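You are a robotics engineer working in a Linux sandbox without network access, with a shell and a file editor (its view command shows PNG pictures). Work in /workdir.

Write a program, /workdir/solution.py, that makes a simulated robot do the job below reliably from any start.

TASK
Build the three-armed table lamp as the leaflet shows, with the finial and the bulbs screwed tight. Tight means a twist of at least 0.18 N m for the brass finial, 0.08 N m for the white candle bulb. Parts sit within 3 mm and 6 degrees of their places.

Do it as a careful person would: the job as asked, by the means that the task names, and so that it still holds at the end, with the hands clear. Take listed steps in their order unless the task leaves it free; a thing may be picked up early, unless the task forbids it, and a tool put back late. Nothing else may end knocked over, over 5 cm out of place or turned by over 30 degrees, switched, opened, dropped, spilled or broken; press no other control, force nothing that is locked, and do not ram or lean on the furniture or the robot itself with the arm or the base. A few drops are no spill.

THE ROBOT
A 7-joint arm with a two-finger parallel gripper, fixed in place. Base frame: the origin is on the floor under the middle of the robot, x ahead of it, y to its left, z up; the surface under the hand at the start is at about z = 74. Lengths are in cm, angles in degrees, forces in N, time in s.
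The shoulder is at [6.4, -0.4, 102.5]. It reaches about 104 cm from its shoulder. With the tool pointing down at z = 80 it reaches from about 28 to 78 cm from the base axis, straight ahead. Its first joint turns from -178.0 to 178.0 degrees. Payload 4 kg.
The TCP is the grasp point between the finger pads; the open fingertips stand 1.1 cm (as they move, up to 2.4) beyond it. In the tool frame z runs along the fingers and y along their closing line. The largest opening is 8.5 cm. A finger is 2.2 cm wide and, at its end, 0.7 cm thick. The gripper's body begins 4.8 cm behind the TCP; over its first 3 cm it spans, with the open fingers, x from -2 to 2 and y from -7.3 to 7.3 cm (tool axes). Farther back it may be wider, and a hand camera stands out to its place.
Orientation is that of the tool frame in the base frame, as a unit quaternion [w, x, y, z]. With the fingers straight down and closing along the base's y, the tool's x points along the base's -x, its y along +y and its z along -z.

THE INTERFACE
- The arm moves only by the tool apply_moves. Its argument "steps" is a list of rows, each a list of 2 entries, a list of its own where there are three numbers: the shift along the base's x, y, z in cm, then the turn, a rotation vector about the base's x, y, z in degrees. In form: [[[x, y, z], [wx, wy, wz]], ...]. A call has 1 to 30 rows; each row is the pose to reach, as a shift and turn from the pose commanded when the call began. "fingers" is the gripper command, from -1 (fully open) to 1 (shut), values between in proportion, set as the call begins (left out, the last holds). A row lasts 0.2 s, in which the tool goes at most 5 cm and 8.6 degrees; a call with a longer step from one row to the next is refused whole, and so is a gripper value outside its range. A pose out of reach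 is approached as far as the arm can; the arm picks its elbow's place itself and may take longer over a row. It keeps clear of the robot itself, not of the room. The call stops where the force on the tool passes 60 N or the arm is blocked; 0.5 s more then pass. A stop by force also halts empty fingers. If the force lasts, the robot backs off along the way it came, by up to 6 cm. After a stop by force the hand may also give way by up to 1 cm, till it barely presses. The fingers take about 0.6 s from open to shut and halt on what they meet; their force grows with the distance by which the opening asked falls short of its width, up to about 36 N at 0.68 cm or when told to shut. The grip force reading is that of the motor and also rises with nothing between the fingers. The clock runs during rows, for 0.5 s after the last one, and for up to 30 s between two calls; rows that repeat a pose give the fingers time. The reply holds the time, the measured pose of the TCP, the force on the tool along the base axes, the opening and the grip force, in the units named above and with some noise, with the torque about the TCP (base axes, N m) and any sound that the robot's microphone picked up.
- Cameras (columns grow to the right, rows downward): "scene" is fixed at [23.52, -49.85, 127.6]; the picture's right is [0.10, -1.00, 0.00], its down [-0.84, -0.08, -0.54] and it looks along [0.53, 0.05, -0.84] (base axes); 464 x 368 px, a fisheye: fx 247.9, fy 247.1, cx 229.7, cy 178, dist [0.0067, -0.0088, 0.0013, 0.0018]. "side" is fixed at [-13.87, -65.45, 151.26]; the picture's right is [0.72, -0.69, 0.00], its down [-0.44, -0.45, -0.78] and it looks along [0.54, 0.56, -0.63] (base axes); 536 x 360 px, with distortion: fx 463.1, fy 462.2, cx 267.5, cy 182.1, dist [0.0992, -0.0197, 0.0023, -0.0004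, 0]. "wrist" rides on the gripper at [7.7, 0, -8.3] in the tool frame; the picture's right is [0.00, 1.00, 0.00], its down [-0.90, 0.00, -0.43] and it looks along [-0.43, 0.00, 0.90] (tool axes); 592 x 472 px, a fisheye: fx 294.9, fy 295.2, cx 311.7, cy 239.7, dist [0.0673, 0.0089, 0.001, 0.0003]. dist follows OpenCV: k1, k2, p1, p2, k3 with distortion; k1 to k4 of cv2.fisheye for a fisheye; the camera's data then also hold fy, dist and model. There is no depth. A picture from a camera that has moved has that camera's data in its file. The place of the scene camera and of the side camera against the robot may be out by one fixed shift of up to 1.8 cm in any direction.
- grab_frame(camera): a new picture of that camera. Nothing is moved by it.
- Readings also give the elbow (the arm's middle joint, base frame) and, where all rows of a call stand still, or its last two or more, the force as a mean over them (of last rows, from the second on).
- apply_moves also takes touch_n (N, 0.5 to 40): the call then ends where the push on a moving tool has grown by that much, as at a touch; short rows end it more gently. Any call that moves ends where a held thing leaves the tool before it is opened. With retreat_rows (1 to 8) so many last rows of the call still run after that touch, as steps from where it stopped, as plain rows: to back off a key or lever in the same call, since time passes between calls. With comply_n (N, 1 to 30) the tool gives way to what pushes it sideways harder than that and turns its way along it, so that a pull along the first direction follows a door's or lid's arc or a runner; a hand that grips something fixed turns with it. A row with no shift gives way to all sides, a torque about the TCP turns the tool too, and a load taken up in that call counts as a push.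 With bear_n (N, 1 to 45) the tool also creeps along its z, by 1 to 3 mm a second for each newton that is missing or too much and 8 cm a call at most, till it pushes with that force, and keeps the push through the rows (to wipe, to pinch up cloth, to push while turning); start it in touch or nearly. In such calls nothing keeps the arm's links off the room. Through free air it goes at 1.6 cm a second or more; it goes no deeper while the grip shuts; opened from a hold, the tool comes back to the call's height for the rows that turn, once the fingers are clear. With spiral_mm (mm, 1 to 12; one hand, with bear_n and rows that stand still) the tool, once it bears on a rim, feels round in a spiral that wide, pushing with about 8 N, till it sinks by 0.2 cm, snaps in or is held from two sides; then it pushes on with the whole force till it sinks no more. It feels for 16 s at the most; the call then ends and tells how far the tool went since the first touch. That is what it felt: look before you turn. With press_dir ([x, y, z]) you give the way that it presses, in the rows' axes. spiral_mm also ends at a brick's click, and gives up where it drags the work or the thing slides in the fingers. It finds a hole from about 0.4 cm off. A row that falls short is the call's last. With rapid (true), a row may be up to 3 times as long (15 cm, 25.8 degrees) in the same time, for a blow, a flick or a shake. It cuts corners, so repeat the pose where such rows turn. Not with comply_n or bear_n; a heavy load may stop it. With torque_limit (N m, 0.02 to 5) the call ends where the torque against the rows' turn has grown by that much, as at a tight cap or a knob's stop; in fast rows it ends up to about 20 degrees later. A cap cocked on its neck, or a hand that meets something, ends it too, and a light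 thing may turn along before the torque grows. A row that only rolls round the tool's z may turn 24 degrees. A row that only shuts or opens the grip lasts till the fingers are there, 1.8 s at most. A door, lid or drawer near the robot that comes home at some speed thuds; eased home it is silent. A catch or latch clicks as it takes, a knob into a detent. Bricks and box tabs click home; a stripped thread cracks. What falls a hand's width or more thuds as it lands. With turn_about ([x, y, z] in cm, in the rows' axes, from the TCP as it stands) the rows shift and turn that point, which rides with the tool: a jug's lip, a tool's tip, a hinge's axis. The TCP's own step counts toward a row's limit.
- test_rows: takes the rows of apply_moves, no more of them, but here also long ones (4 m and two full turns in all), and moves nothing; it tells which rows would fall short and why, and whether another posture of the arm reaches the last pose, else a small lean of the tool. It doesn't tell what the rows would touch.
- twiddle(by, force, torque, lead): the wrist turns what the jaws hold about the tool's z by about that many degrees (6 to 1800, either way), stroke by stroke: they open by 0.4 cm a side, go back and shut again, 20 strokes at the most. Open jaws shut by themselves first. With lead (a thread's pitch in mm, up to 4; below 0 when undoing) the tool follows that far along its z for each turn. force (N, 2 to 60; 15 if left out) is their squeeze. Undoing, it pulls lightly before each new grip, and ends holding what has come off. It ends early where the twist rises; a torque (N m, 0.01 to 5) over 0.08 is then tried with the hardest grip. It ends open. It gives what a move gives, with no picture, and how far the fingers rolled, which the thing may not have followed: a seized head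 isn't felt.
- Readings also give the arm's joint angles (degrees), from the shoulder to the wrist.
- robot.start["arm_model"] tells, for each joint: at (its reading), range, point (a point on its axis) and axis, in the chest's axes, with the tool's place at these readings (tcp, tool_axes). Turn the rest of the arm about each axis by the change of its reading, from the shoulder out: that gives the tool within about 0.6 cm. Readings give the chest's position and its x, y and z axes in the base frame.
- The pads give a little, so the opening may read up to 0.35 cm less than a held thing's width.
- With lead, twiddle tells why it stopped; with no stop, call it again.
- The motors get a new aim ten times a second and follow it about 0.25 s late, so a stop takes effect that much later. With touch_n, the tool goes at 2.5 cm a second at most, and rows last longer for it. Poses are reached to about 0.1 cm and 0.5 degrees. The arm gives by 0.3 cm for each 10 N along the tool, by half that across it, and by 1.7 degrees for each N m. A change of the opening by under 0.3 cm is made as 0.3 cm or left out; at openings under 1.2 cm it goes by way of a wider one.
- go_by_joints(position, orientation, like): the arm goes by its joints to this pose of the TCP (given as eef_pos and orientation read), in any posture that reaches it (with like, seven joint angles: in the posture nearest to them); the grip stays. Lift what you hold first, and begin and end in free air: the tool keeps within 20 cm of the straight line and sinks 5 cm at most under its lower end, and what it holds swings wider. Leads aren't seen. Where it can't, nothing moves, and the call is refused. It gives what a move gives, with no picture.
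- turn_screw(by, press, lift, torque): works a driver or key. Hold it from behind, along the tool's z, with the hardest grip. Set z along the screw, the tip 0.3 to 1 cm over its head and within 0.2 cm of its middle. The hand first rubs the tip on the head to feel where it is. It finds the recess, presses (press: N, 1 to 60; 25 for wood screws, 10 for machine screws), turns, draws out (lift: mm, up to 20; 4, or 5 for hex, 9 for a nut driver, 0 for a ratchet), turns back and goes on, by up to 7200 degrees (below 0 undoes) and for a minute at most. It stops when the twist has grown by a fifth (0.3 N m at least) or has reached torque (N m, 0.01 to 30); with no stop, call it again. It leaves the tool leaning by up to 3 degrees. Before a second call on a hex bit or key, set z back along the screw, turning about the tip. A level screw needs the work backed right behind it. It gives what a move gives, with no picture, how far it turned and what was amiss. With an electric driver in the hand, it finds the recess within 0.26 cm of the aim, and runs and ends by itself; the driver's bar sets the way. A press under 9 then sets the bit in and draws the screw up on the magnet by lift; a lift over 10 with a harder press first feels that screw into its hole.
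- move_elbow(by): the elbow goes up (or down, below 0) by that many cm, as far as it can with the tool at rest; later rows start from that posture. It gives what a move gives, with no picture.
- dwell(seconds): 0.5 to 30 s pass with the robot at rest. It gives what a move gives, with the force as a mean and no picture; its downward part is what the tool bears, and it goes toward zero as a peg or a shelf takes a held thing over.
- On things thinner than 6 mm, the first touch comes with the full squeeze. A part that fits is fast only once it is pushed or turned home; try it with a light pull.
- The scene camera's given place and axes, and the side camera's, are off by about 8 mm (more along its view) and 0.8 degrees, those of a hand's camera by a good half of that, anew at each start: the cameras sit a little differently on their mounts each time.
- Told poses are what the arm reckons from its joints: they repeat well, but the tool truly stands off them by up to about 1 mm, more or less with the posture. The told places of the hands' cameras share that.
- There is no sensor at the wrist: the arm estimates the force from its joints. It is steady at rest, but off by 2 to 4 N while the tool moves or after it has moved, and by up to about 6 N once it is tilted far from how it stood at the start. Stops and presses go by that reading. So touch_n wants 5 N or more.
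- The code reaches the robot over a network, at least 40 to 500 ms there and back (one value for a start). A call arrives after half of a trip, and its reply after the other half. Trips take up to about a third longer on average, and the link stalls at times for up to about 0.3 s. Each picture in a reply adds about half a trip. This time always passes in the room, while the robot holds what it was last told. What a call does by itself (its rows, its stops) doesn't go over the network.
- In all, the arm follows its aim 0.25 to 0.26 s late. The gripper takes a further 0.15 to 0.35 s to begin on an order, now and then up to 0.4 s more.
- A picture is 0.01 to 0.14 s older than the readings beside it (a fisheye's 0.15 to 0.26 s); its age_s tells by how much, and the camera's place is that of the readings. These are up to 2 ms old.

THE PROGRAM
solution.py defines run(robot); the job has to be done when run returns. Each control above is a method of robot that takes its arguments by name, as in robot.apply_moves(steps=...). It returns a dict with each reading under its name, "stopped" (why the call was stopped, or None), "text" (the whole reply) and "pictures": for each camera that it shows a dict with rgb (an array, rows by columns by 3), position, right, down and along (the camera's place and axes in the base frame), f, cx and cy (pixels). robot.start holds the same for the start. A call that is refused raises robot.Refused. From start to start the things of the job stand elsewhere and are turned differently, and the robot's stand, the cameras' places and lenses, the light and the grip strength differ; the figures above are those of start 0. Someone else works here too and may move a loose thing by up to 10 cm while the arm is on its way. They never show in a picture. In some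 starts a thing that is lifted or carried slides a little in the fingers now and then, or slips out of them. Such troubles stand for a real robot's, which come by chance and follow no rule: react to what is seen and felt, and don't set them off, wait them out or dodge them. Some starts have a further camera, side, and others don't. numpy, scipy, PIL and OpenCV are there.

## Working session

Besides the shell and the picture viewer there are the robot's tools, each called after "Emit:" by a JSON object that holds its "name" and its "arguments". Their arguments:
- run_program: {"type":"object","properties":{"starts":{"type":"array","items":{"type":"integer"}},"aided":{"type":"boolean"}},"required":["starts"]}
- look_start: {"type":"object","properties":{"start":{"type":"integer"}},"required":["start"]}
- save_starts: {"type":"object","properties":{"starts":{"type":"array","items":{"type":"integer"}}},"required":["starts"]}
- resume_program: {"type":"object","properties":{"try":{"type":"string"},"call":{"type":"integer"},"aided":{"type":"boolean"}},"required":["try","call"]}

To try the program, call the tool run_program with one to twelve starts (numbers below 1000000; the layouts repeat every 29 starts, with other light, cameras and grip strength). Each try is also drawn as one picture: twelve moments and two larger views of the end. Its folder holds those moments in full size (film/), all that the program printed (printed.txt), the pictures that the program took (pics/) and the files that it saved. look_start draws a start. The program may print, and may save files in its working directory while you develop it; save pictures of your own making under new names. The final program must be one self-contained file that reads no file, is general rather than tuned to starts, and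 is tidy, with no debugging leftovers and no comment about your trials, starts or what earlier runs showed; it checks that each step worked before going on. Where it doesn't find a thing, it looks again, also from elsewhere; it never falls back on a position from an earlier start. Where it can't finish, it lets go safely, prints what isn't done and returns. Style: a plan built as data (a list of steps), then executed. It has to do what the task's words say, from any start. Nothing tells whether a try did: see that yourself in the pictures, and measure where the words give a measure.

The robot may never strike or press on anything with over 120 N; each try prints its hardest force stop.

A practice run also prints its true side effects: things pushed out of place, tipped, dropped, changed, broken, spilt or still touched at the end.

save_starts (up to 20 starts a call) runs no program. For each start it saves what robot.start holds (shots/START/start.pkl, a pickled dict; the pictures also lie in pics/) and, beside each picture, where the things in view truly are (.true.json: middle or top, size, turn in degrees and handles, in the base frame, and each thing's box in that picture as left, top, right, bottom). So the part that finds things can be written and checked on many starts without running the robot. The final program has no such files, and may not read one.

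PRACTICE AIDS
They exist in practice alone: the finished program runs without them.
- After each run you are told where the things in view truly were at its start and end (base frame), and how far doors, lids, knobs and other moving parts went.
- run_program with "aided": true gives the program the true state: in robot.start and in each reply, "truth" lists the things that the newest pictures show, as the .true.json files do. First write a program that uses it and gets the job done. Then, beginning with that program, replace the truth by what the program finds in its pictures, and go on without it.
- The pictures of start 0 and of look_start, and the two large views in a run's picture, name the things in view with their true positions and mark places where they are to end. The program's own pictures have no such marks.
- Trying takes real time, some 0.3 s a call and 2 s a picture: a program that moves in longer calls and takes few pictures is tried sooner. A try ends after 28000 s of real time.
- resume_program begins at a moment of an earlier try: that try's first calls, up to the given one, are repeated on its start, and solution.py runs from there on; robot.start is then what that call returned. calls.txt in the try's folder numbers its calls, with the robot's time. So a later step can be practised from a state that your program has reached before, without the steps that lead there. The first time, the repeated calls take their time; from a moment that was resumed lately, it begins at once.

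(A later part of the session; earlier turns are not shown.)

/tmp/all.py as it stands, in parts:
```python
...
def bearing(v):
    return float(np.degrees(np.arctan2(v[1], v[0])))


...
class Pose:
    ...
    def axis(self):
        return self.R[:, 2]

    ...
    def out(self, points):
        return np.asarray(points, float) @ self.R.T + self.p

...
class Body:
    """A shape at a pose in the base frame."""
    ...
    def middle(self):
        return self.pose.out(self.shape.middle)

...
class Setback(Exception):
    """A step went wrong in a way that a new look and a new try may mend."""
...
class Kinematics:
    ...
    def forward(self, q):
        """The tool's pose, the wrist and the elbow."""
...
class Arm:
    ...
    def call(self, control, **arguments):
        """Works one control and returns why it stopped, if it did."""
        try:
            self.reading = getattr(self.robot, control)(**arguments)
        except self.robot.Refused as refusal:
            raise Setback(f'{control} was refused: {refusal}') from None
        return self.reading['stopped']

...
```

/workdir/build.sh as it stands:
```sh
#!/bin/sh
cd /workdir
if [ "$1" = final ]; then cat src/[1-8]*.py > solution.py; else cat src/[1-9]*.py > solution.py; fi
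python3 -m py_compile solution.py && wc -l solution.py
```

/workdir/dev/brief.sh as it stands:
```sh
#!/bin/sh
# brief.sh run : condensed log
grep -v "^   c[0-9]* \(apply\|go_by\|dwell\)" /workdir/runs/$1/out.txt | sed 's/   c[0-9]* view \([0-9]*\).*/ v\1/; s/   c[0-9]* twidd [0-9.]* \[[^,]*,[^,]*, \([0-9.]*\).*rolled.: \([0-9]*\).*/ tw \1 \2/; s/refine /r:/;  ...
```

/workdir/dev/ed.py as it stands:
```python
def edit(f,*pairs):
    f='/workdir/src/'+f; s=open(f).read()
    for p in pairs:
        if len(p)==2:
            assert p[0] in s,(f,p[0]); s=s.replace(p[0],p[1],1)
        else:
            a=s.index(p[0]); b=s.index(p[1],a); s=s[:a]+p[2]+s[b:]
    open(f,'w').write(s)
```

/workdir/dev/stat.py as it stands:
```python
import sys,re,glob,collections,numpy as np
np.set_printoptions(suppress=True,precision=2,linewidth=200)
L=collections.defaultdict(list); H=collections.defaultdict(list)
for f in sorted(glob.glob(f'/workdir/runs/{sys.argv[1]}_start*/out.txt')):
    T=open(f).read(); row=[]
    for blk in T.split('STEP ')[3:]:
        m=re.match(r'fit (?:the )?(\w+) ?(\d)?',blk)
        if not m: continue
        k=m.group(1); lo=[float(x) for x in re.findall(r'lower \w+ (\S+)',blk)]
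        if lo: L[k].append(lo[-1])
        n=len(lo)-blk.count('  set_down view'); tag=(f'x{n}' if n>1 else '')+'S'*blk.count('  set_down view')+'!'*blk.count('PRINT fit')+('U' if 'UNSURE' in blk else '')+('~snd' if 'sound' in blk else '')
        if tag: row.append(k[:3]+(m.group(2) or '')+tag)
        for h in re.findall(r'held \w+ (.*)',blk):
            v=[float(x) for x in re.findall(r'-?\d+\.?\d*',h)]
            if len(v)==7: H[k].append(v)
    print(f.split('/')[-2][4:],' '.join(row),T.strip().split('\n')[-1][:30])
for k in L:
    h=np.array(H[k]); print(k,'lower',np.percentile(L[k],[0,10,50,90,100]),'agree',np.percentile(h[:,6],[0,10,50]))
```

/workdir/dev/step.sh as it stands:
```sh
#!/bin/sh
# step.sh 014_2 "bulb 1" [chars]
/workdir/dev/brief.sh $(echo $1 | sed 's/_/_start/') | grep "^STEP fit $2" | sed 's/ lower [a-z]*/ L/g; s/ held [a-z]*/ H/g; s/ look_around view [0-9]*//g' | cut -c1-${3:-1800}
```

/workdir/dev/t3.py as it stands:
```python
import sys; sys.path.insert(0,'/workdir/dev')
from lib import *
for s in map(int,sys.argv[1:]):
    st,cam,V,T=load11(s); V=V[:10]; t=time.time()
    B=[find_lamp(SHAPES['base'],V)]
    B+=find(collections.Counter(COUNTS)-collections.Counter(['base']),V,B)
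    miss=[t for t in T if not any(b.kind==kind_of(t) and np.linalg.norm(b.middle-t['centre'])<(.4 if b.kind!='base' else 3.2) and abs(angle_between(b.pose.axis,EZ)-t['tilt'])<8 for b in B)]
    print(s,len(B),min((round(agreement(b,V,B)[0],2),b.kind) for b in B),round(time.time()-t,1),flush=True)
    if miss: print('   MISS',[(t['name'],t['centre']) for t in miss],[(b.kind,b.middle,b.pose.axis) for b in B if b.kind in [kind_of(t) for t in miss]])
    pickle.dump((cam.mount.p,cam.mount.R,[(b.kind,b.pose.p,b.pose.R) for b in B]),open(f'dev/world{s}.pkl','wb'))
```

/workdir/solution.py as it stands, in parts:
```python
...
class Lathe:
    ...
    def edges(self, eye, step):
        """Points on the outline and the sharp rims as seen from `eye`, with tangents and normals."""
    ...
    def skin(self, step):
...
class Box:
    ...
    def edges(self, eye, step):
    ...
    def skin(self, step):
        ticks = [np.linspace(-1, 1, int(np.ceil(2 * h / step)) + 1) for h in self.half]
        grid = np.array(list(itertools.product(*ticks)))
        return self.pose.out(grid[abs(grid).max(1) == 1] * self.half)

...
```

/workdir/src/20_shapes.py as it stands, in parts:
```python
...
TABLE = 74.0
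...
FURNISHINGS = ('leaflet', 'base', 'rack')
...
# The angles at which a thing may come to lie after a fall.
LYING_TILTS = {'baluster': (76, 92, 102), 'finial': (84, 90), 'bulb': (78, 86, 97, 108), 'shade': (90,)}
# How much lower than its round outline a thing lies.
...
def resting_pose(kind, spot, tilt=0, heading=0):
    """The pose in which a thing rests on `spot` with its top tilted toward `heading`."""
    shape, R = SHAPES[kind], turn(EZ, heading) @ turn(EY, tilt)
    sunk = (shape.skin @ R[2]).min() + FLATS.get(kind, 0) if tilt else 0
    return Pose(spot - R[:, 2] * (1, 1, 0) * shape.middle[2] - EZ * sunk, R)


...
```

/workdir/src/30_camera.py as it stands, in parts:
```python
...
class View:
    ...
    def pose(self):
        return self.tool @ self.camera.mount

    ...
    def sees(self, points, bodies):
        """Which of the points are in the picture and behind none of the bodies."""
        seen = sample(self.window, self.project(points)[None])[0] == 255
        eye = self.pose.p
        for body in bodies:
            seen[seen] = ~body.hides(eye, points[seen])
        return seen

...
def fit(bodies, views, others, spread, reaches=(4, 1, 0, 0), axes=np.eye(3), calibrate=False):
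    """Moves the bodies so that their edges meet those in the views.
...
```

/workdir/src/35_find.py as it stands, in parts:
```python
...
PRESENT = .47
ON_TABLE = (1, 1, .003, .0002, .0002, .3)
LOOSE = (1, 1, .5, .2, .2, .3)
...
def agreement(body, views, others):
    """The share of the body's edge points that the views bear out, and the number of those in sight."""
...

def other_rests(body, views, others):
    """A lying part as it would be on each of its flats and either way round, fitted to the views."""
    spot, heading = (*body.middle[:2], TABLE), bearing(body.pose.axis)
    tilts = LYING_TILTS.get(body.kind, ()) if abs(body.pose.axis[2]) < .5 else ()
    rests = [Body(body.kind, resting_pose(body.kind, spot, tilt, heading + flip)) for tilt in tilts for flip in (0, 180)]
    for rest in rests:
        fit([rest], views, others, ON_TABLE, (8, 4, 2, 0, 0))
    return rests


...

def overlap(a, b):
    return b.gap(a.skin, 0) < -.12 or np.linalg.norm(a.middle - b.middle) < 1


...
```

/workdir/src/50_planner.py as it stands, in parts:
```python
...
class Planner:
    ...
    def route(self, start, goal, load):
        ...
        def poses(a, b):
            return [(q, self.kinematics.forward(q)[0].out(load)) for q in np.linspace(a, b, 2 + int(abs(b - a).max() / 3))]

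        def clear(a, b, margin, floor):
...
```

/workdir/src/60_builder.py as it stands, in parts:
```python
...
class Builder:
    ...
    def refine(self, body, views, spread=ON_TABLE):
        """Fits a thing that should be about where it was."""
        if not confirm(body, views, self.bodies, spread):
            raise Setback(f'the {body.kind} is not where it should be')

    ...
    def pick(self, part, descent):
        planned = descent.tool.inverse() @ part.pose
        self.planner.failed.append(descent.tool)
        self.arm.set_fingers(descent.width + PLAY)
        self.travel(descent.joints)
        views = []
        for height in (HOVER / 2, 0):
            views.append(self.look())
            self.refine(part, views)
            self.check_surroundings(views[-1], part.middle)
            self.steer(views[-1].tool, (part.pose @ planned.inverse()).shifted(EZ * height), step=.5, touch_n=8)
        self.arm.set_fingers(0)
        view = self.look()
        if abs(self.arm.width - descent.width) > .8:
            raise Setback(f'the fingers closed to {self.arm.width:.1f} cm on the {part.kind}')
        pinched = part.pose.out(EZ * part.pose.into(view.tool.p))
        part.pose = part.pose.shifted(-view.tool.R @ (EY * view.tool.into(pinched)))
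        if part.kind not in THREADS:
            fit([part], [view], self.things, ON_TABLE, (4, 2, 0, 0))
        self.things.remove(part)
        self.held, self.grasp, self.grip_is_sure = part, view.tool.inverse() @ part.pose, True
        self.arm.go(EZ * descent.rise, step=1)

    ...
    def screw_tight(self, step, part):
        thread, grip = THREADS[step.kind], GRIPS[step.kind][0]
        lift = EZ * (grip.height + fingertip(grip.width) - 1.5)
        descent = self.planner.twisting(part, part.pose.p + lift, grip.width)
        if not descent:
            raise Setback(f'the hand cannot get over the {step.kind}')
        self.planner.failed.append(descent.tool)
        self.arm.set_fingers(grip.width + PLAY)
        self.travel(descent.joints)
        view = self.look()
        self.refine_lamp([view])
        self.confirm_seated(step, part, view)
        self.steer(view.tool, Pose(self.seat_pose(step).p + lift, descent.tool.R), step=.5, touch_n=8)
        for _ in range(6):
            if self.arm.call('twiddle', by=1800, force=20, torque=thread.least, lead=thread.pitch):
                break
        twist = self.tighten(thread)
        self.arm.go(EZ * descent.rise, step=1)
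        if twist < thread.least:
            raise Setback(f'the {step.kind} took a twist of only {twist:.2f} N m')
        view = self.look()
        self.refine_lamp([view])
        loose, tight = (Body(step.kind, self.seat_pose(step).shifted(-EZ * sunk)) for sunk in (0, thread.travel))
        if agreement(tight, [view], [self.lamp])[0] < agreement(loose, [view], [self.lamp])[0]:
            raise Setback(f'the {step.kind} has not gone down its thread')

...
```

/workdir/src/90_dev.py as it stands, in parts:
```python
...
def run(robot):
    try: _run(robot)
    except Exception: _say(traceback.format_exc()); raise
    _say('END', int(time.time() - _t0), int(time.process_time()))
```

```bash
cd /workdir/dev; cat > /tmp/e.py <<'E'
from ed import edit
edit('35_find.py',
("def other_rests(","def overlap(",'''def adopt_better(body, poses, views, others, spread, reaches):
    """Fits the body from each of the poses, and keeps the best if that is clearly better. Tells whether it is."""
    rivals, others = [Body(body.kind, pose) for pose in poses], [other for other in others if other is not body]
    for rival in rivals:
        fit([rival], views, others, spread, reaches)
    best = max([body, *rivals], key=lambda rival: agreement(rival, views, others)[0] + .12 * (rival is body))
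    body.pose = best.pose
    return best is not body


def lies_otherwise(body, views, others):
    """Tries a lying part on each of its flats, and end for end. Tells whether that changes its pose."""
    tilts = LYING_TILTS.get(body.kind, ()) if abs(body.pose.axis[2]) < .5 else ()
    poses = [resting_pose(body.kind, (*body.middle[:2], TABLE), tilt, bearing(body.pose.axis) + flip)
             for tilt in tilts for flip in (0, 180)]
    return adopt_better(body, poses, views, others, ON_TABLE, (8, 4, 2, 0, 0))


def settle(body, views, others, reach):
    """Fits a resting body, askew or raised only where that is clearly better. Tells whether it is there."""
    fit([body], views, others, ON_TABLE, (reach, 1, 0))
    if body.kind not in FURNISHINGS and agreement(body, views, others)[0] > .2:
        lies_otherwise(body, views, others)
        adopt_better(body, [body.pose], views, others, LOOSE, (4, 2, 1, 0))
    return agreement(body, views, others)[0] > PRESENT


'''))
edit('20_shapes.py',("{'baluster': (76, 92, 102), 'finial': (84, 90), 'bulb': (78, 86, 97, 108), 'shade': (90,)}","{'baluster': (92, 76, 102), 'finial': (84, 90), 'bulb': (97, 78, 86, 108), 'shade': (90,)}"))
edit('60_builder.py',
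("""            self.refine(part, views)
            self.check_surroundings""","""            self.refine(part, views)
            if lies_otherwise(part, views, self.things):
                raise Setback(f'the {part.kind} lies otherwise than it seemed')
            self.check_surroundings"""),
("""            if self.arm.call('twiddle', by=1800, force=20, torque=thread.least, lead=thread.pitch):
                break
""","""            stop = self.arm.call('twiddle', by=1800, force=20, torque=thread.least, lead=thread.pitch)
            if stop:
                break
"""),
("""        if twist < thread.least:
""","""        # Slowly turned pads creep, so they show less than the twist at which the strokes have stopped.
        if twist < thread.least * (.7 if 'torque' in (stop or '') else 1):
"""))
edit('50_planner.py',("""            return [(q, self.kinematics.forward(q)[0].out(load)) for q in np.linspace(a, b, 2 + int(abs(b - a).max() / 3))]
""","""            count = 2 + int(abs(b - a).max() / 3)
            return [(q, self.kinematics.forward(q)[0].out(load)) for q in np.linspace(a, b, count)]
"""))
E
PYTHONPATH=. python3 /tmp/e.py; cd ..; awk 'length>120{print FILENAME": "FNR}' src/[1-8]*; (/usr/bin/time -f %MkB python3 dev/t3.py 0 1 2 3 4 5 > /tmp/a.txt 2>&1 & python3 dev/t3.py 6 7 8 9 10 11 >/tmp/b.txt 2>&1; wait); cat /tmp/a.txt /tmp/b.txt; cat dev/t4.py
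```

```text
bash: line 188: /usr/bin/time: No such file or directory
6 18 (np.float64(0.71), 'leaflet') 57.6
7 18 (np.float64(0.57), 'finial') 75.9
8 18 (np.float64(0.76), 'cup') 76.5
9 18 (np.float64(0.65), 'finial') 45.0
10 18 (np.float64(0.68), 'sleeve') 59.7
11 18 (np.float64(0.64), 'sleeve') 51.6
import sys; sys.path.insert(0,'/workdir/dev')
from lib import *
SE=dict(baluster=(5.5,14.4),collar=(11.9,14.4),finial=(13.85,14.4),cup=(6,10.7),sleeve=(6.5,10.7),bulb=(9.5,10.7),shade=(6.5,17.5))
for s in map(int,sys.argv[1:]):
    st=pickle.load(open(f'/workdir/shots/{s}/start.pkl','rb'))
    B=[Body(k,Pose(p,R)) for k,p,R in pickle.load(open(f'/workdir/dev/world{s}.pkl','rb'))[2]]; lamp=B[0]
    P=Planner(Kinematics(st),B); t0=time.time(); out=[]; area=ConvexHull(np.array([b.middle[:2] for b in B])); q=np.array(st['joint angles'])
    for k,pegs in [(k,[np.zeros(3)]) for k in ('baluster','collar','finial')]+[(k,SOCKETS) for k in ('cup','sleeve','bulb','shade')]:
        for peg in pegs:
            T=Target(lamp.pose.out(peg+EZ*SE[k][0]),0,max(SE[k][1]-SE[k][0]+3,7))
            opts=[(P.picking(b,T),b) for b in B if b.kind==k]; ok=[o for o in opts if o[0]]
            if ok:
                d,b=min(ok,key=lambda o:o[0].cost); r1=P.route(q,d.joints,hand_points(d.width+PLAY)[::3]); B.remove(b); g=d.tool.inverse()@b.pose
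                e=P.placing(k,g,d.width,T,d.joints); r2=P.route(d.joints,e.joints,np.vstack([hand_points(d.width),g.out(b.shape.skin)])[::3]); q=e.joints
                out.append(f'{k[:2]}{d.cost:.1f}/{angle_between(d.tool.axis,-EZ):.0f}/{angle_between(e.tool.axis,-EZ)*np.sign(e.tool.R[2,0]):.0f}/{len(r1)}{len(r2)}')
            else:
                b=opts[0][1]; r=None
                for tilt,spot in itertools.product(RESTING_TILTS[k],P.free_spots(b,area)):
                    r=P.picking(b,Target(spot,tilt,HOVER),(0,-15,15,-30,30))
                    if r: break
                out.append(f'{k.upper()} '+(f'staged {tilt} {r.cost:.1f}/{angle_between(r.tool.axis,-EZ):.0f} skew {90-angle_between(r.tool.R[:,1],b.pose.axis):.0f}' if r else 'FAIL')); B.remove(b)
            so=[copy.copy(x) for x in b.shape.solids]
            for x in so: x.at=peg+EZ*(SE[k][0]-.8*(k in('bulb','finial')))
            lamp.shape=Shape(*lamp.shape.solids,*so)
    print(s,' '.join(out),round(time.time()-t0),flush=True)
```

```bash
cd /workdir; echo "import resource; print(resource.getrusage(0).ru_maxrss//1024,'MB')" >> dev/t3.py; (python3 -m cProfile -s cumtime dev/t3.py 0 1 2 > /tmp/a.txt 2>&1 & python3 dev/t3.py 3 4 5 >/tmp/b.txt 2>&1; wait); head -36 /tmp/a.txt | cut -c1-150; cat /tmp/b.txt; ps aux --sort=-%cpu | head -5 | cut -c1-200
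```

```text
0 18 (np.float64(0.68), 'cup') 103.9
1 18 (np.float64(0.62), 'finial') 110.3
2 18 (np.float64(0.57), 'finial') 72.7
388 MB
         142084146 function calls (141848021 primitive calls) in 288.034 seconds

   Ordered by: cumulative time

   ncalls  tottime  percall  cumtime  percall filename:lineno(function)
    379/1    0.005    0.000  288.095  288.095 {built-in method builtins.exec}
        1    0.004    0.004  288.095  288.095 t3.py:1(<module>)
    59080   15.966    0.000  250.967    0.004 all.py:454(trace)
        3    0.025    0.008  246.310   82.103 all.py:675(find)
     1110    2.515    0.002  198.581    0.179 all.py:497(fit)
    59098    0.923    0.000  111.498    0.002 all.py:211(edges)
    76473   22.681    0.000  106.821    0.001 all.py:89(edges)
    59080    3.483    0.000   84.950    0.001 all.py:440(sees)
   467545    5.889    0.000   73.112    0.000 all.py:216(hides)
       61    0.003    0.000   63.346    1.038 all.py:662(settle)
     1445    0.061    0.000   61.513    0.043 all.py:623(agreement)
    15895    0.082    0.000   61.191    0.004 all.py:625(<genexpr>)
      106    0.003    0.000   49.144    0.464 all.py:644(adopt_better)
  1569058   14.189    0.000   47.219    0.000 all.py:85(_spin)
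     1032    0.012    0.000   40.810    0.040 all.py:632(evidence)
        3    0.009    0.003   37.516   12.505 all.py:693(find_lamp)
   497441    9.773    0.000   34.032    0.000 numeric.py:1556(cross)
       53    0.001    0.000   33.636    0.635 all.py:654(lies_otherwise)
  2290343   15.776    0.000   31.443    0.000 _linalg.py:2623(norm)
1492340/1307660    0.932    0.000   30.420    0.000 {built-in method builtins.sorted}
      852    0.003    0.000   29.592    0.035 all.py:684(<lambda>)
   199754    0.606    0.000   28.386    0.000 all.py:428(project)
      944    0.518    0.001   25.762    0.027 all.py:606(guesses)
  1299554    7.888    0.000   24.364    0.000 all.py:16(unit)
     4101    3.336    0.001   23.846    0.006 all.py:598(_share)
   202416    6.942    0.000   23.725    0.000 all.py:357(project)
  1492323    5.813    0.000   21.784    0.000 numeric.py:1482(moveaxis)
3 18 (np.float64(0.61), 'leaflet') 82.2
4 18 (np.float64(0.66), 'finial') 58.6
5 18 (np.float64(0.56), 'sleeve') 69.6
381 MB
USER       PID %CPU %MEM    VSZ   RSS TTY      STAT START   TIME COMMAND
root        51  4.6  0.0      0     0 ?        S    05:46  17:20 [kswapd0]
root         1  0.7  0.3  65980 13720 ?        S<Ll 05:46   2:41 /process_api --firecracker-init --addr 0.0.0.0:2024 --max-ws-buffer-size 32768 --block-local-connections --log-vsock-port 5002 --contro
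root     22126  0.5  0.0      0     0 ?        I    11:03   0:16 [kdamond.0]
```

```bash
cd /workdir/dev; cat > /tmp/e.py <<'E'
from ed import edit
edit('30_camera.py',
("""        eye = self.pose.p
        points, tangents, normals = body.edges(eye, .012""","""        if not self.sees(body.pose.out(body.shape.skin[::7]), []).any():
            return None
        eye = self.pose.p
        points, tangents, normals = body.edges(eye, .012"""))
E
PYTHONPATH=. python3 /tmp/e.py; cd ..; sed -i "s/    _say('END', int(time.time() - _t0), int(time.process_time()))/    import resource; _say('END', int(time.time() - _t0), int(time.process_time()), resource.getrusage(0).ru_maxrss \/\/ 1024)/" src/90_dev.py; (python3 dev/t3.py 0 1 > /tmp/a.txt 2>&1 & python3 dev/t3.py 3 4 >/tmp/b.txt 2>&1; wait); cat /tmp/a.txt /tmp/b.txt; ./build.sh; tail -3 solution.py
```

```text
0 18 (np.float64(0.68), 'cup') 59.0
1 18 (np.float64(0.62), 'finial') 56.4
382 MB
3 18 (np.float64(0.61), 'leaflet') 68.2
4 18 (np.float64(0.66), 'finial') 44.2
381 MB
1541 solution.py
    try: _run(robot)
    except Exception: _say(traceback.format_exc()); raise
    import resource; _say('END', int(time.time() - _t0), int(time.process_time()), resource.getrusage(0).ru_maxrss // 1024)
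```

Emit:
{"name": "run_program", "arguments": {"starts": [42,45,52,54,55,56,57,33]}}

```text
start 42: the program ran to its end; ended at 1588 s after 631 calls; force stops 0; side effects: none; picture: runs/026_start42/film.png
truly, at the start (base frame, cm): cream lamp base middle [60.9, -2.2, 81.1], turned -102.0 degrees; blue china baluster middle [47.7, -23.0, 77.2], turned -131.0 degrees; brass collar middle [50.3, -29.4, 74.6], turned 148.0 degrees; brass shade cup middle [43.2, 15.4, 74.7], turned 83.0 degrees; cream candle sleeve middle [48.5, 3.3, 75.9], turned 1.0 degrees; pink tulip shade middle [61.0, 28.5, 78.9], turned 107.0 degrees; brass shade cup middle [50.9, 47.2, 74.7], turned -55.0 degrees; cream candle sleeve middle [37.2, 2.1, 75.9], turned -43.0 degrees; pink tulip shade middle [50.8, 34.8, 78.9], turned 87.0 degrees; brass shade cup middle [65.5, 15.2, 74.7], turned 102.0 degrees; cream candle sleeve middle [66.4, -38.2, 75.9], turned -109.0 degrees; pink tulip shade middle [44.3, 25.1, 78.9], turned 30.0 degrees; brass finial middle [43.5, -12.8, 75.4], turned 176.0 degrees; white candle bulb middle [47.1, -6.5, 75.6], turned -73.0 degrees; white candle bulb middle [44.2, -32.1, 75.6], turned -11.0 degrees; white candle bulb middle [74.5, -24.3, 75.6], turned -3.0 degrees
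truly, at the end (base frame, cm): cream lamp base middle [60.8, -2.1, 81.1], turned -103.0 degrees; blue china baluster middle [59.6, -1.7, 82.7], turned -104.0 degrees; brass collar middle [59.6, -1.7, 86.5], turned 177.0 degrees; brass shade cup middle [67.2, -3.6, 80.7], turned -8.0 degrees; cream candle sleeve middle [57.3, 5.7, 82.4], turned 1.0 degrees; pink tulip shade middle [57.5, 5.8, 85.4], turned 92.0 degrees; brass shade cup middle [54.3, -7.4, 80.7], turned -101.0 degrees; cream candle sleeve middle [54.3, -7.5, 82.4], turned -58.0 degrees; pink tulip shade middle [67.2, -3.6, 85.4], turned -75.0 degrees; brass shade cup middle [57.4, 5.7, 80.7], turned 54.0 degrees; cream candle sleeve middle [67.2, -3.6, 82.4], turned -59.0 degrees; pink tulip shade middle [54.3, -7.4, 85.4], turned -15.0 degrees; brass finial middle [59.6, -1.8, 89.2], turned -106.0 degrees; white candle bulb middle [54.2, -7.5, 87.0], turned -132.0 degrees; white candle bulb middle [57.3, 5.7, 87.0], turned 62.0 degrees; white candle bulb middle [67.2, -3.6, 87.0], turned -131.0 degrees
fit shade 3: a straight move ended early: stopped in row 10: the held thing left the tool; the commanded pose 
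The lamp is built.

start 45: the program ran to its end; ended at 1485 s after 606 calls; force stops 0; side effects: none; picture: runs/026_start45/film.png
truly, at the start (base frame, cm): cream lamp base middle [64.9, -5.1, 81.1], turned -93.0 degrees; blue china baluster middle [46.3, -37.2, 77.2], turned -45.0 degrees; brass collar middle [51.4, -8.9, 74.6], turned -144.0 degrees; brass shade cup middle [47.4, -1.0, 74.7], turned 51.0 degrees; cream candle sleeve middle [41.6, -26.6, 75.9], turned 177.0 degrees; pink tulip shade middle [52.8, 17.3, 78.9], turned -179.0 degrees; brass shade cup middle [76.1, 40.9, 74.7], turned 153.0 degrees; cream candle sleeve middle [75.3, -23.1, 75.9], turned -29.0 degrees; pink tulip shade middle [68.2, 20.9, 78.9], turned 65.0 degrees; brass shade cup middle [55.9, 26.4, 74.7], turned 132.0 degrees; cream candle sleeve middle [45.6, -13.0, 75.9], turned -2.0 degrees; pink tulip shade middle [50.9, 41.6, 78.9], turned -106.0 degrees; brass finial middle [47.2, -21.7, 75.4], turned -69.0 degrees; white candle bulb middle [80.7, -38.2, 75.6], turned 6.0 degrees; white candle bulb middle [56.1, -47.7, 75.6], turned 71.0 degrees; white candle bulb middle [58.3, -23.2, 75.6], turned -11.0 degrees
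truly, at the end (base frame, cm): cream lamp base middle [64.8, -5.5, 81.1], turned -96.0 degrees; blue china baluster middle [63.6, -5.4, 82.7], turned -9.0 degrees; brass collar middle [63.6, -5.4, 86.5], turned -154.0 degrees; brass shade cup middle [71.2, -6.3, 80.7], turned 93.0 degrees; cream candle sleeve middle [60.4, 1.8, 82.4], turned -155.0 degrees; pink tulip shade middle [60.4, 1.8, 85.4], turned 166.0 degrees; brass shade cup middle [58.9, -11.7, 80.7], turned 120.0 degrees; cream candle sleeve middle [58.9, -11.7, 82.4], turned -32.0 degrees; pink tulip shade middle [58.8, -11.7, 85.4], turned 34.0 degrees; brass shade cup middle [60.3, 1.8, 80.7], turned 174.0 degrees; cream candle sleeve middle [71.2, -6.2, 82.4], turned 10.0 degrees; pink tulip shade middle [71.1, -6.2, 85.4], turned -151.0 degrees; brass finial middle [63.5, -5.4, 89.2], turned 165.0 degrees; white candle bulb middle [58.9, -11.6, 87.0], turned 170.0 degrees; white candle bulb middle [60.4, 1.8, 87.0], turned -179.0 degrees; white candle bulb middle [71.2, -6.2, 87.0], turned 60.0 degrees
The lamp is built.

start 52: the program ran to its end; ended at 1862 s after 668 calls; force stops 0; side effects: none; picture: runs/026_start52/film.png
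truly, at the start (base frame, cm): cream lamp base middle [58.8, 12.5, 81.1], turned 103.0 degrees; blue china baluster middle [37.0, -5.9, 77.2], turned -116.0 degrees; brass collar middle [58.6, -2.5, 74.6], turned 178.0 degrees; brass shade cup middle [75.5, 48.6, 74.7], turned 138.0 degrees; cream candle sleeve middle [43.0, 2.0, 75.9], turned -66.0 degrees; pink tulip shade middle [52.0, 31.1, 78.9], turned -91.0 degrees; brass shade cup middle [43.6, 32.2, 74.7], turned -17.0 degrees; cream candle sleeve middle [33.1, -14.5, 75.9], turned -97.0 degrees; pink tulip shade middle [41.4, 15.7, 78.9], turned -60.0 degrees; brass shade cup middle [64.1, 34.1, 74.7], turned -82.0 degrees; cream candle sleeve middle [42.0, -31.0, 75.9], turned 84.0 degrees; pink tulip shade middle [50.6, 54.7, 78.9], turned 81.0 degrees; brass finial middle [47.9, -15.5, 75.4], turned 178.0 degrees; white candle bulb middle [58.0, -33.4, 75.6], turned 93.0 degrees; white candle bulb middle [80.2, -15.3, 75.6], turned -41.0 degrees; white candle bulb middle [45.6, -19.9, 75.6], turned 65.0 degrees
truly, at the end (base frame, cm): cream lamp base middle [58.8, 12.4, 81.1], turned 102.0 degrees; blue china baluster middle [60.1, 12.7, 82.7], turned -89.0 degrees; brass collar middle [60.1, 12.7, 86.5], turned -167.0 degrees; brass shade cup middle [62.5, 20.1, 80.7], turned 60.0 degrees; cream candle sleeve middle [52.5, 11.1, 82.4], turned -52.0 degrees; pink tulip shade middle [52.5, 11.1, 85.4], turned -106.0 degrees; brass shade cup middle [52.4, 11.1, 80.7], turned -82.0 degrees; cream candle sleeve middle [62.5, 20.1, 82.4], turned -55.0 degrees; pink tulip shade middle [65.3, 6.9, 85.4], turned -75.0 degrees; brass shade cup middle [65.2, 6.9, 80.7], turned -79.0 degrees; cream candle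 sleeve middle [65.3, 6.9, 82.4], turned 129.0 degrees; pink tulip shade middle [62.5, 20.1, 85.4], turned 51.0 degrees; brass finial middle [60.1, 12.7, 89.2], turned -84.0 degrees; white candle bulb middle [65.3, 6.9, 87.1], turned -165.0 degrees; white candle bulb middle [62.5, 20.1, 87.1], turned 142.0 degrees; white candle bulb middle [52.4, 11.1, 87.1], turned -99.0 degrees
fit cup 1: the fingers closed to 0.0 cm on the cup
The lamp is built.

start 54: the program ran to its end; ended at 1699 s after 613 calls; force stops 0; side effects: none; picture: runs/026_start54/film.png
truly, at the start (base frame, cm): cream lamp base middle [64.3, 10.0, 81.1], turned -90.0 degrees; blue china baluster middle [51.5, 14.2, 77.2], turned -91.0 degrees; brass collar middle [48.8, -10.0, 74.6], turned 95.0 degrees; brass shade cup middle [58.0, 25.4, 74.7], turned -121.0 degrees; cream candle sleeve middle [54.1, -15.1, 75.9], turned -49.0 degrees; pink tulip shade middle [49.5, -1.2, 78.9], turned 108.0 degrees; brass shade cup middle [47.1, 24.3, 74.7], turned 7.0 degrees; cream candle sleeve middle [55.5, -21.1, 75.9], turned 118.0 degrees; pink tulip shade middle [68.7, 26.3, 78.9], turned 80.0 degrees; brass shade cup middle [66.9, 36.6, 74.7], turned -41.0 degrees; cream candle sleeve middle [75.8, -17.4, 75.9], turned 81.0 degrees; pink tulip shade middle [51.1, 37.4, 78.9], turned -147.0 degrees; brass finial middle [62.4, -4.4, 75.4], turned -1.0 degrees; white candle bulb middle [71.7, -16.3, 75.6], turned -14.0 degrees; white candle bulb middle [51.2, -33.1, 75.6], turned -87.0 degrees; white candle bulb middle [79.2, -28.4, 75.6], turned -116.0 degrees
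truly, at the end (base frame, cm): cream lamp base middle [64.4, 10.0, 81.1], turned -91.0 degrees; blue china baluster middle [63.1, 10.0, 82.7], turned -121.0 degrees; brass collar middle [63.1, 10.0, 86.5], turned 142.0 degrees; brass shade cup middle [59.0, 3.4, 80.7], turned -166.0 degrees; cream candle sleeve middle [59.0, 3.4, 82.4], turned -36.0 degrees; pink tulip shade middle [59.4, 16.9, 85.4], turned 122.0 degrees; brass shade cup middle [59.3, 16.9, 80.7], turned -39.0 degrees; cream candle sleeve middle [59.3, 16.8, 82.4], turned 147.0 degrees; pink tulip shade middle [70.9, 9.8, 85.4], turned 64.0 degrees; brass shade cup middle [70.9, 9.8, 80.7], turned -72.0 degrees; cream candle sleeve middle [70.9, 9.8, 82.4], turned 110.0 degrees; pink tulip shade middle [59.0, 3.4, 85.4], turned 167.0 degrees; brass finial middle [63.1, 10.0, 89.2], turned 76.0 degrees; white candle bulb middle [70.9, 9.8, 87.1], turned -122.0 degrees; white candle bulb middle [59.3, 16.9, 87.0], turned 124.0 degrees; white candle bulb middle [59.0, 3.4, 87.0], turned -132.0 degrees
The lamp is built.

start 55: the program ran to its end; ended at 1491 s after 622 calls; force stops 0; side effects: none; picture: runs/026_start55/film.png
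truly, at the start (base frame, cm): cream lamp base middle [61.6, 0.8, 81.1], turned 84.0 degrees; blue china baluster middle [46.6, -30.5, 77.2], turned -72.0 degrees; brass collar middle [77.2, -12.0, 74.6], turned -173.0 degrees; brass shade cup middle [65.6, 32.5, 74.7], turned -114.0 degrees; cream candle sleeve middle [55.3, -51.1, 75.9], turned 132.0 degrees; pink tulip shade middle [48.3, -5.7, 78.9], turned 90.0 degrees; brass shade cup middle [74.2, 20.4, 74.7], turned 100.0 degrees; cream candle sleeve middle [52.0, -45.8, 75.9], turned 111.0 degrees; pink tulip shade middle [54.2, 28.5, 78.9], turned 115.0 degrees; brass shade cup middle [64.8, 15.3, 74.7], turned -118.0 degrees; cream candle sleeve middle [70.9, -35.7, 75.9], turned 17.0 degrees; pink tulip shade middle [52.3, 18.3, 78.9], turned -139.0 degrees; brass finial middle [43.9, -13.8, 75.4], turned -109.0 degrees; white candle bulb middle [72.4, -24.7, 75.6], turned 103.0 degrees; white candle bulb middle [54.3, -31.3, 75.6], turned -17.0 degrees; white candle bulb middle [54.2, -15.1, 75.6], turned -105.0 degrees
truly, at the end (base frame, cm): cream lamp base middle [61.6, 0.8, 81.1], turned 84.0 degrees; blue china baluster middle [62.8, 0.6, 82.7], turned -41.0 degrees; brass collar middle [62.8, 0.6, 86.5], turned -158.0 degrees; brass shade cup middle [67.4, 6.9, 80.7], turned -144.0 degrees; cream candle sleeve middle [55.1, 1.4, 82.4], turned 179.0 degrees; pink tulip shade middle [66.2, -6.5, 85.4], turned 90.0 degrees; brass shade cup middle [66.1, -6.5, 80.7], turned 146.0 degrees; cream candle sleeve middle [67.4, 7.0, 82.4], turned 156.0 degrees; pink tulip shade middle [67.4, 7.0, 85.4], turned 85.0 degrees; brass shade cup middle [55.1, 1.4, 80.7], turned -58.0 degrees; pink tulip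 shade middle [55.1, 1.4, 85.4], turned -154.0 degrees; brass finial middle [62.8, 0.6, 89.2], turned -132.0 degrees; white candle bulb middle [66.1, -6.5, 87.0], turned -148.0 degrees; white candle bulb middle [67.4, 7.0, 87.0], turned 78.0 degrees; white candle bulb middle [55.1, 1.4, 87.1], turned 90.0 degrees
The lamp is built.

start 56: the program ran to its end; ended at 1592 s after 631 calls; force stops 0; side effects: none; picture: runs/026_start56/film.png
truly, at the start (base frame, cm): cream lamp base middle [62.3, -7.0, 81.1], turned 94.0 degrees; blue china baluster middle [68.3, -47.0, 77.2], turned -69.0 degrees; brass collar middle [48.3, -1.0, 74.6], turned 34.0 degrees; brass shade cup middle [53.3, 7.7, 74.7], turned -113.0 degrees; cream candle sleeve middle [41.2, -39.4, 75.9], turned -37.0 degrees; pink tulip shade middle [67.9, 11.7, 78.9], turned -150.0 degrees; brass shade cup middle [38.8, 34.1, 74.7], turned -156.0 degrees; cream candle sleeve middle [79.4, -36.8, 75.9], turned -141.0 degrees; pink tulip shade middle [63.6, 25.5, 78.9], turned 8.0 degrees; brass shade cup middle [43.1, 7.5, 74.7], turned 39.0 degrees; cream candle sleeve middle [49.0, -12.6, 75.9], turned 87.0 degrees; pink tulip shade middle [50.6, 22.6, 78.9], turned -63.0 degrees; brass finial middle [39.6, -26.6, 75.4], turned -150.0 degrees; white candle bulb middle [71.4, -26.0, 75.6], turned -70.0 degrees; white candle bulb middle [41.7, -53.1, 75.6], turned 74.0 degrees; white candle bulb middle [38.7, -46.2, 75.6], turned 47.0 degrees
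truly, at the end (base frame, cm): cream lamp base middle [62.4, -7.1, 81.1], turned 94.0 degrees; blue china baluster middle [63.8, -7.0, 82.7], turned -38.0 degrees; brass collar middle [63.7, -7.0, 86.5], turned 35.0 degrees; brass shade cup middle [67.2, 0.0, 80.7], turned -113.0 degrees; cream candle sleeve middle [56.0, -7.6, 82.4], turned 9.0 degrees; pink tulip shade middle [68.2, -13.4, 85.4], turned 180.0 degrees; brass shade cup middle [56.0, -7.6, 80.7], turned 114.0 degrees; cream candle sleeve middle [67.1, 0.0, 82.4], turned -141.0 degrees; pink tulip shade middle [67.2, 0.0, 85.4], turned -21.0 degrees; brass shade cup middle [68.1, -13.4, 80.7], turned 25.0 degrees; cream candle sleeve middle [68.1, -13.4, 82.4], turned 88.0 degrees; pink tulip shade middle [56.0, -7.5, 85.4], turned -92.0 degrees; brass finial middle [63.7, -7.0, 89.2], turned 126.0 degrees; white candle bulb middle [55.9, -7.6, 87.1], turned 65.0 degrees; white candle bulb middle [67.1, 0.0, 87.0], turned 78.0 degrees; white candle bulb middle [68.1, -13.5, 87.1], turned -131.0 degrees
The lamp is built.

start 57: the program ran to its end; ended at 1696 s after 719 calls; force stops 0; side effects: none; picture: runs/026_start57/film.png
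truly, at the start (base frame, cm): cream lamp base middle [52.1, 6.7, 81.1], turned 177.0 degrees; blue china baluster middle [43.8, -29.4, 77.2], turned 115.0 degrees; brass collar middle [51.4, -12.7, 74.6], turned -40.0 degrees; brass shade cup middle [51.3, 21.3, 74.7], turned -145.0 degrees; cream candle sleeve middle [70.3, -24.6, 75.9], turned 168.0 degrees; pink tulip shade middle [48.0, 41.9, 78.9], turned -162.0 degrees; brass shade cup middle [65.1, 21.3, 74.7], turned -131.0 degrees; cream candle sleeve middle [69.7, -37.5, 75.9], turned 29.0 degrees; pink tulip shade middle [67.6, 10.6, 78.9], turned 120.0 degrees; brass shade cup middle [62.7, 30.8, 74.7], turned -29.0 degrees; cream candle sleeve middle [37.8, -21.6, 75.9], turned -54.0 degrees; pink tulip shade middle [40.9, 31.5, 78.9], turned -32.0 degrees; brass finial middle [62.7, -16.1, 75.4], turned 105.0 degrees; white candle bulb middle [68.3, -33.4, 75.6], turned -105.0 degrees; white candle bulb middle [40.2, -15.5, 75.6], turned -108.0 degrees; white candle bulb middle [45.4, -38.0, 75.6], turned 114.0 degrees
truly, at the end (base frame, cm): cream lamp base middle [52.1, 6.8, 81.1], turned 176.0 degrees; blue china baluster middle [52.1, 8.0, 82.7], turned 159.0 degrees; brass collar middle [52.1, 8.0, 86.5], turned -11.0 degrees; brass shade cup middle [45.6, 12.4, 80.7], turned -161.0 degrees; cream candle sleeve middle [45.7, 12.4, 82.4], turned -162.0 degrees; pink tulip shade middle [59.2, 11.5, 85.4], turned 168.0 degrees; brass shade cup middle [51.7, 0.2, 80.7], turned -133.0 degrees; cream candle sleeve middle [51.7, 0.3, 82.4], turned 104.0 degrees; pink tulip shade middle [51.6, 0.2, 85.4], turned 120.0 degrees; brass shade cup middle [59.2, 11.5, 80.7], turned -89.0 degrees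; cream candle sleeve middle [59.2, 11.5, 82.4], turned -9.0 degrees; pink tulip shade middle [45.6, 12.4, 85.4], turned -61.0 degrees; brass finial middle [52.2, 8.1, 89.2], turned -33.0 degrees; white candle bulb middle [45.7, 12.4, 87.0], turned 79.0 degrees; white candle bulb middle [51.7, 0.3, 87.1], turned -137.0 degrees; white candle bulb middle [59.2, 11.5, 87.1], turned 59.0 degrees
fit the finial: the finial is not where it should be
The lamp is built.

start 33: the program ran to its end; ended at 1741 s after 758 calls; force stops 0; side effects: none; picture: runs/026_start33/film.png
truly, at the start (base frame, cm): cream lamp base middle [56.7, -9.8, 81.1], turned -93.0 degrees; blue china baluster middle [62.4, -34.0, 77.2], turned 94.0 degrees; brass collar middle [54.9, -34.7, 74.6], turned -165.0 degrees; brass shade cup middle [72.4, 9.5, 74.7], turned -142.0 degrees; cream candle sleeve middle [78.5, -52.1, 75.9], turned 176.0 degrees; pink tulip shade middle [63.0, 36.9, 78.9], turned -120.0 degrees; brass shade cup middle [55.1, 25.3, 74.7], turned -99.0 degrees; cream candle sleeve middle [62.9, -25.6, 75.9], turned 172.0 degrees; pink tulip shade middle [76.9, 26.5, 78.9], turned -166.0 degrees; brass shade cup middle [62.0, 8.1, 74.7], turned -89.0 degrees; cream candle sleeve middle [81.9, -14.2, 75.9], turned 56.0 degrees; pink tulip shade middle [52.4, 3.9, 78.9], turned -98.0 degrees; brass finial middle [69.7, -10.9, 75.4], turned -172.0 degrees; white candle bulb middle [79.2, 0.0, 75.6], turned 158.0 degrees; white candle bulb middle [88.3, -32.5, 75.6], turned -8.0 degrees; white candle bulb middle [62.7, -43.6, 75.6], turned 172.0 degrees
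truly, at the end (base frame, cm): cream lamp base middle [56.8, -9.9, 81.1], turned -93.0 degrees; blue china baluster middle [55.4, -9.8, 82.7], turned -6.0 degrees; brass collar middle [55.5, -9.8, 86.5], turned -137.0 degrees; brass shade cup middle [52.0, -2.9, 80.7], turned -97.0 degrees; cream candle sleeve middle [51.2, -16.3, 82.4], turned -79.0 degrees; pink tulip shade middle [52.0, -2.9, 85.4], turned -150.0 degrees; brass shade cup middle [63.2, -10.3, 80.7], turned -85.0 degrees; cream candle sleeve middle [63.3, -10.2, 82.4], turned -174.0 degrees; pink tulip shade middle [51.2, -16.4, 85.4], turned 149.0 degrees; brass shade cup middle [51.2, -16.3, 80.7], turned -133.0 degrees; cream candle sleeve middle [52.0, -2.9, 82.4], turned 100.0 degrees; pink tulip shade middle [63.3, -10.3, 85.4], turned -124.0 degrees; brass finial middle [55.5, -9.8, 89.2], turned -115.0 degrees; white candle bulb middle [51.9, -2.8, 87.0], turned 63.0 degrees; white candle bulb middle [51.2, -16.3, 87.0], turned 108.0 degrees; white candle bulb middle [63.2, -10.2, 87.0], turned 63.0 degrees
fit the baluster: a straight move ended early: stopped in row 10: the held thing left the tool; the commanded 
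fit sleeve 2: the sleeve is not where it should be
fit bulb 3: the bulb lies otherwise than it seemed
The lamp is built.
```

View /workdir/runs/026_start55/film.png

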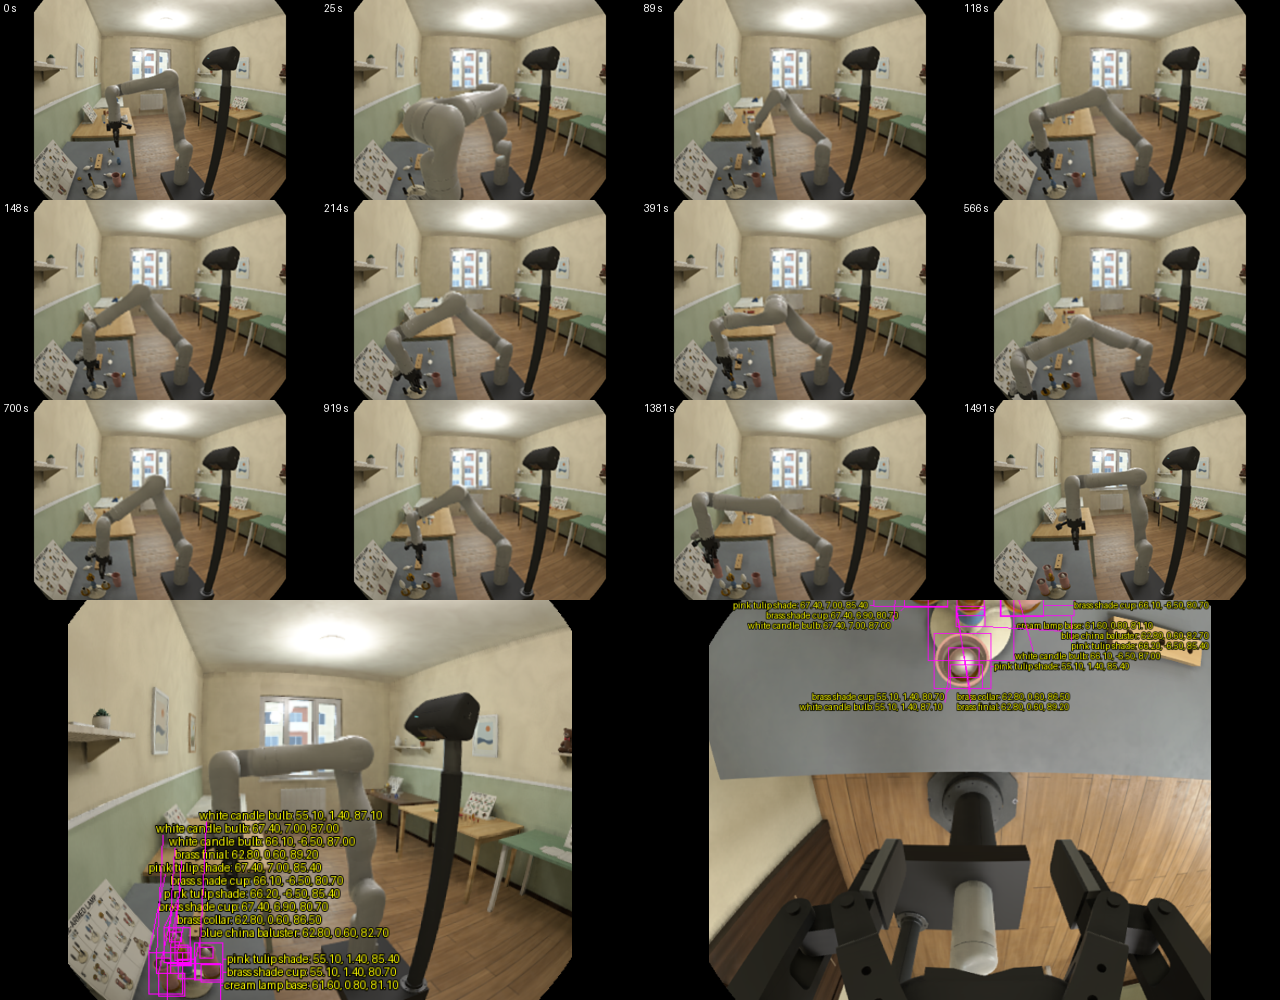

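```bash
cd /workdir; python3 dev/stat.py 026; for s in 42 45 52 54 55 56 57 33; do echo -n "$s: "; awk '/^STEP/{st=$3$4} /  twist/{n[st]++; if($2>a[st])a[st]=$2} END{for(k in a) printf "%s %s(%d)  ", k, a[k], n[k]; print ""}' runs/026_start$s/out.txt; done; dev/step.sh 026_33 "bulb 3" 2500; dev/step.sh 026_55 "sleeve" 700;  dev/step.sh 026_57 "the finial" 900
```

```text
start33 balS! cup1x2 sle2! bul2S bul3S! END 2319 168 381
start42 sle3x2 bul3S sha3! END 2243 155 381
start45 bul1S bul2x2S bul3x2S END 1983 139 381
start52 cup1! bul2S bul3S END 2405 172 381
start54 finS bul3S END 2369 163 382
start55 finS bul2S bul3S END 2078 149 381
start56 finSU bul3S END 2187 134 382
start57 fin! bul1SSU bul3S END 2310 188 382
baluster lower [-0.03 -0.    0.05  0.11  0.14] agree [0.55 0.63 0.8 ]
collar lower [-0.01 -0.    0.04  0.06  0.07] agree [0.74 0.82 0.92]
finial lower [-0.16 -0.13  0.06  0.06  0.07] agree [0.35 0.41 0.49]
cup lower [-0.11 -0.05  0.01  0.07  0.13] agree [0.66 0.69 0.8 ]
sleeve lower [-0.06 -0.01  0.04  0.11  0.12] agree [0.59 0.63 0.7 ]
bulb lower [0.04 0.09 0.15 0.21 0.25] agree [0.16 0.27 0.46]
shade lower [-0.07 -0.05 -0.    0.05  0.08] agree [0.48 0.61 0.75]
42: bulb1 0.155(3)  bulb2 0.155(3)  bulb3 0.155(3)  thefinial 0.307(15)  
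45: bulb1 0.155(2)  bulb2 0.155(1)  bulb3 0.155(3)  thefinial 0.326(1)  
52: bulb1 0.16(1)  bulb2 0.17(1)  bulb3 0.16(1)  thefinial 0.255(15)  
54: bulb1 0.255(3)  bulb2 0.155(3)  bulb3 0.21(2)  thefinial 0.3(15)  
55: bulb1 0.265(1)  bulb2 0.165(2)  bulb3 0.155(3)  thefinial 0.315(6)  
56: bulb1 0.23(2)  bulb2 0.18(2)  bulb3 0.155(1)  thefinial 0.235(15)  
57: bulb1 0.155(2)  bulb2 0.155(2)  bulb3 0.175(2)  thefinial 0.28(15)  
33: bulb1 0.155(3)  bulb2 0.155(3)  bulb3 0.155(3)  thefinial 0.351(2)  
STEP fit bulb 3 c547 1298.1 1791 140 pick bulb [88.23 -32.8 75.68] [.08 -.99 -.12] cost 4.6 lean 36 v124 r:bulb [.05 .24 .] [.86 82.] v125 r:bulb [.02 .04 .] [.89 108.] v126 grasp [-.77 . 1.73] [56.66 -.05 8.51] set_down view 127 v127 H [-.77 . 1.73] [56.66 -.05 8.51] .46  L -.01 v128 r:bulb [-.01 -. .] [.76 78.] pick bulb [59.77 19. 75.68] [-.38 -.92 -.12] cost 5.0 lean 30 v129 r:bulb [-.11 -.16 .] [.76 82.]PRINT fit bulb 3: the bulb lies otherwise than it seemed found [] pick bulb [59.8 18.88 75.53] [-.4 -.89 .21] cost 4.9 lean 10 v140 r:bulb [-.01 .14 .] [.91 90.] v141 r:bulb [-.01 -. .] [.93 118.] v142 grasp [-4.29 -.01 2.92] [53.15 .07 -21.39] deliver view 143 v143 H [-4.29 -.01 2.92] [53.15 .07 -21.39] .39  r:base [-.07 .09 -.03] [.83 453.] v144 H [-4.29 -.01 2.92] [53.15 .07 -21.39] .38  r:base [.01 .03 -.06] [.71 819.] v145 H [-4.29 -.01 2.92] [53.15 .07 -21.39] .34  r:base [.02 .03 -.05] [.71 820.] L .06 v146 r:base [-.03 -.04 -.01] [.73 607.] screw_tight view 147 v147 r:base [.09 -.12 -.01] [.76 842.] tw 88.55 1030 tw 88.63 31 twist .14 twist .145 twist .155 v148 r:base [-.05 .03 -.01] [.71 952.]
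STEP fit sleeve 1 c252 599.7 868 83 pick sleeve [51.88 -45.68 75.94] [. . 1.] cost 1.0 lean 0 v56 r:sleeve [-.01 -. -.] [.89 99.] v57 r:sleeve [. -.01 -.] [.89 126.] v58 grasp [-.06 -.01 4.13] [.33 -.24 -57.29] deliver view 59 v59 H [-.06 -.01 4.13] [.33 -.24 -57.29] .71  r:base [.06 .03 -.01] [.85 673.] v60 H [-.06 -.01 4.13] [.33 -.24 -57.29] .72  r:base [.01 -.02 -.] [.87 662.] v61 H [-.06 -.01 4.13] [.33 -.24 -57.29] .73  r:base [.02 .01 -.01] [.87 666.] L -.0 v62 r:base [.03 .01 -.01] [.85 692.]
STEP fit sleeve 2 c282 652.8 929 93 pick sleeve [55.26 -51.03 75.94] [. . 1.] cost 1.8 lean 10 v63 r:sleeve [-.01 . -.] [.9 99.] v64 r:sleeve [-.01 -.01 -.] [.93 128.] v65 grasp [-.45 -.02 4.] [9.93 .14 -56.43] deliver view 66 v66 H [-.45 -.02 4.] [9.93 .14 -56.43] .66  r:base [-.09 . -.06] [.83 1064.] v67 H [-.45 -.02 4.] [9.93 .14 -56.43] .72  r:base [. -.04 -.08] [.8 1105.] L .08 v68 r:base [-.02 -.03 -.04] [.83 1072.]
STEP fit sleeve 3 c308 696.4 979 100 pick sleeve [70.76 -35.6 75.94] [. . 1.] cost 1.9 lean 10 v69 r:sleeve [.05 -.05 -.] [.95 99.] v70 r:sleeve [-. .01 -.] [.93 128.] v71 grasp [-.49 -.02 4.] [9.94 -.15 -56.43] deliver view 72 v72 H [-.49 -.02 4.] [9.94 -.15 -56.43] .73  r:base [.11 -.06 -.03] [.86 590.] v73 H [-.49 -.02 4.] [9.94 -.15 -56.43] .79  r:base [. -. -.05] [.85 595.] L .06 v74 r:base [.02 -.01 -.02] [.9 640.]
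STEP fit the finial c86 157.2 350 67 pick finial [62.55 -16.18 75.36] [.25 -.96 .1] cost 3.9 lean 30 v23 r:finial [.07 -. -.] [.92 52.] v24 r:finial [-. . -.] [. 64.]PRINT fit the finial: the finial is not where it should be found [('finial', [64.2, -6.2, 75.4], 84)] pick finial [64.16 -6.16 75.36] [-.8 -.59 .1] cost 3.5 lean 50 v35 r:finial [.02 .1 -.] [.83 54.] v36 r:finial [.02 .01 -.] [.8 66.] v37 grasp [1.14 -. 3.51] [-32.16 .02 -47.42] deliver view 38 v38 H [1.14 -. 3.51] [-32.16 .02 -47.42] .62  r:base [-.04 .05 -.03] [.74 403.] v39 H [1.14 -. 3.51] [-32.16 .02 -47.42] .67  r:base [-. .02 -.02] [.7 590.] L .06 v40 r:base [.01 .01 -.01] [.72 369.] screw_tight view 41 v41 r:base [.02 -.03 .] [.81 320.] tw 91.08 1030 tw 90.92 760 tw 90.88 373 twist .25 twist .275 twist .26 twist .25 twist .271 twist .25 twist .265 twist .255 twist .255 twist .28 twist .204 twist .265 twist .255 twist
```

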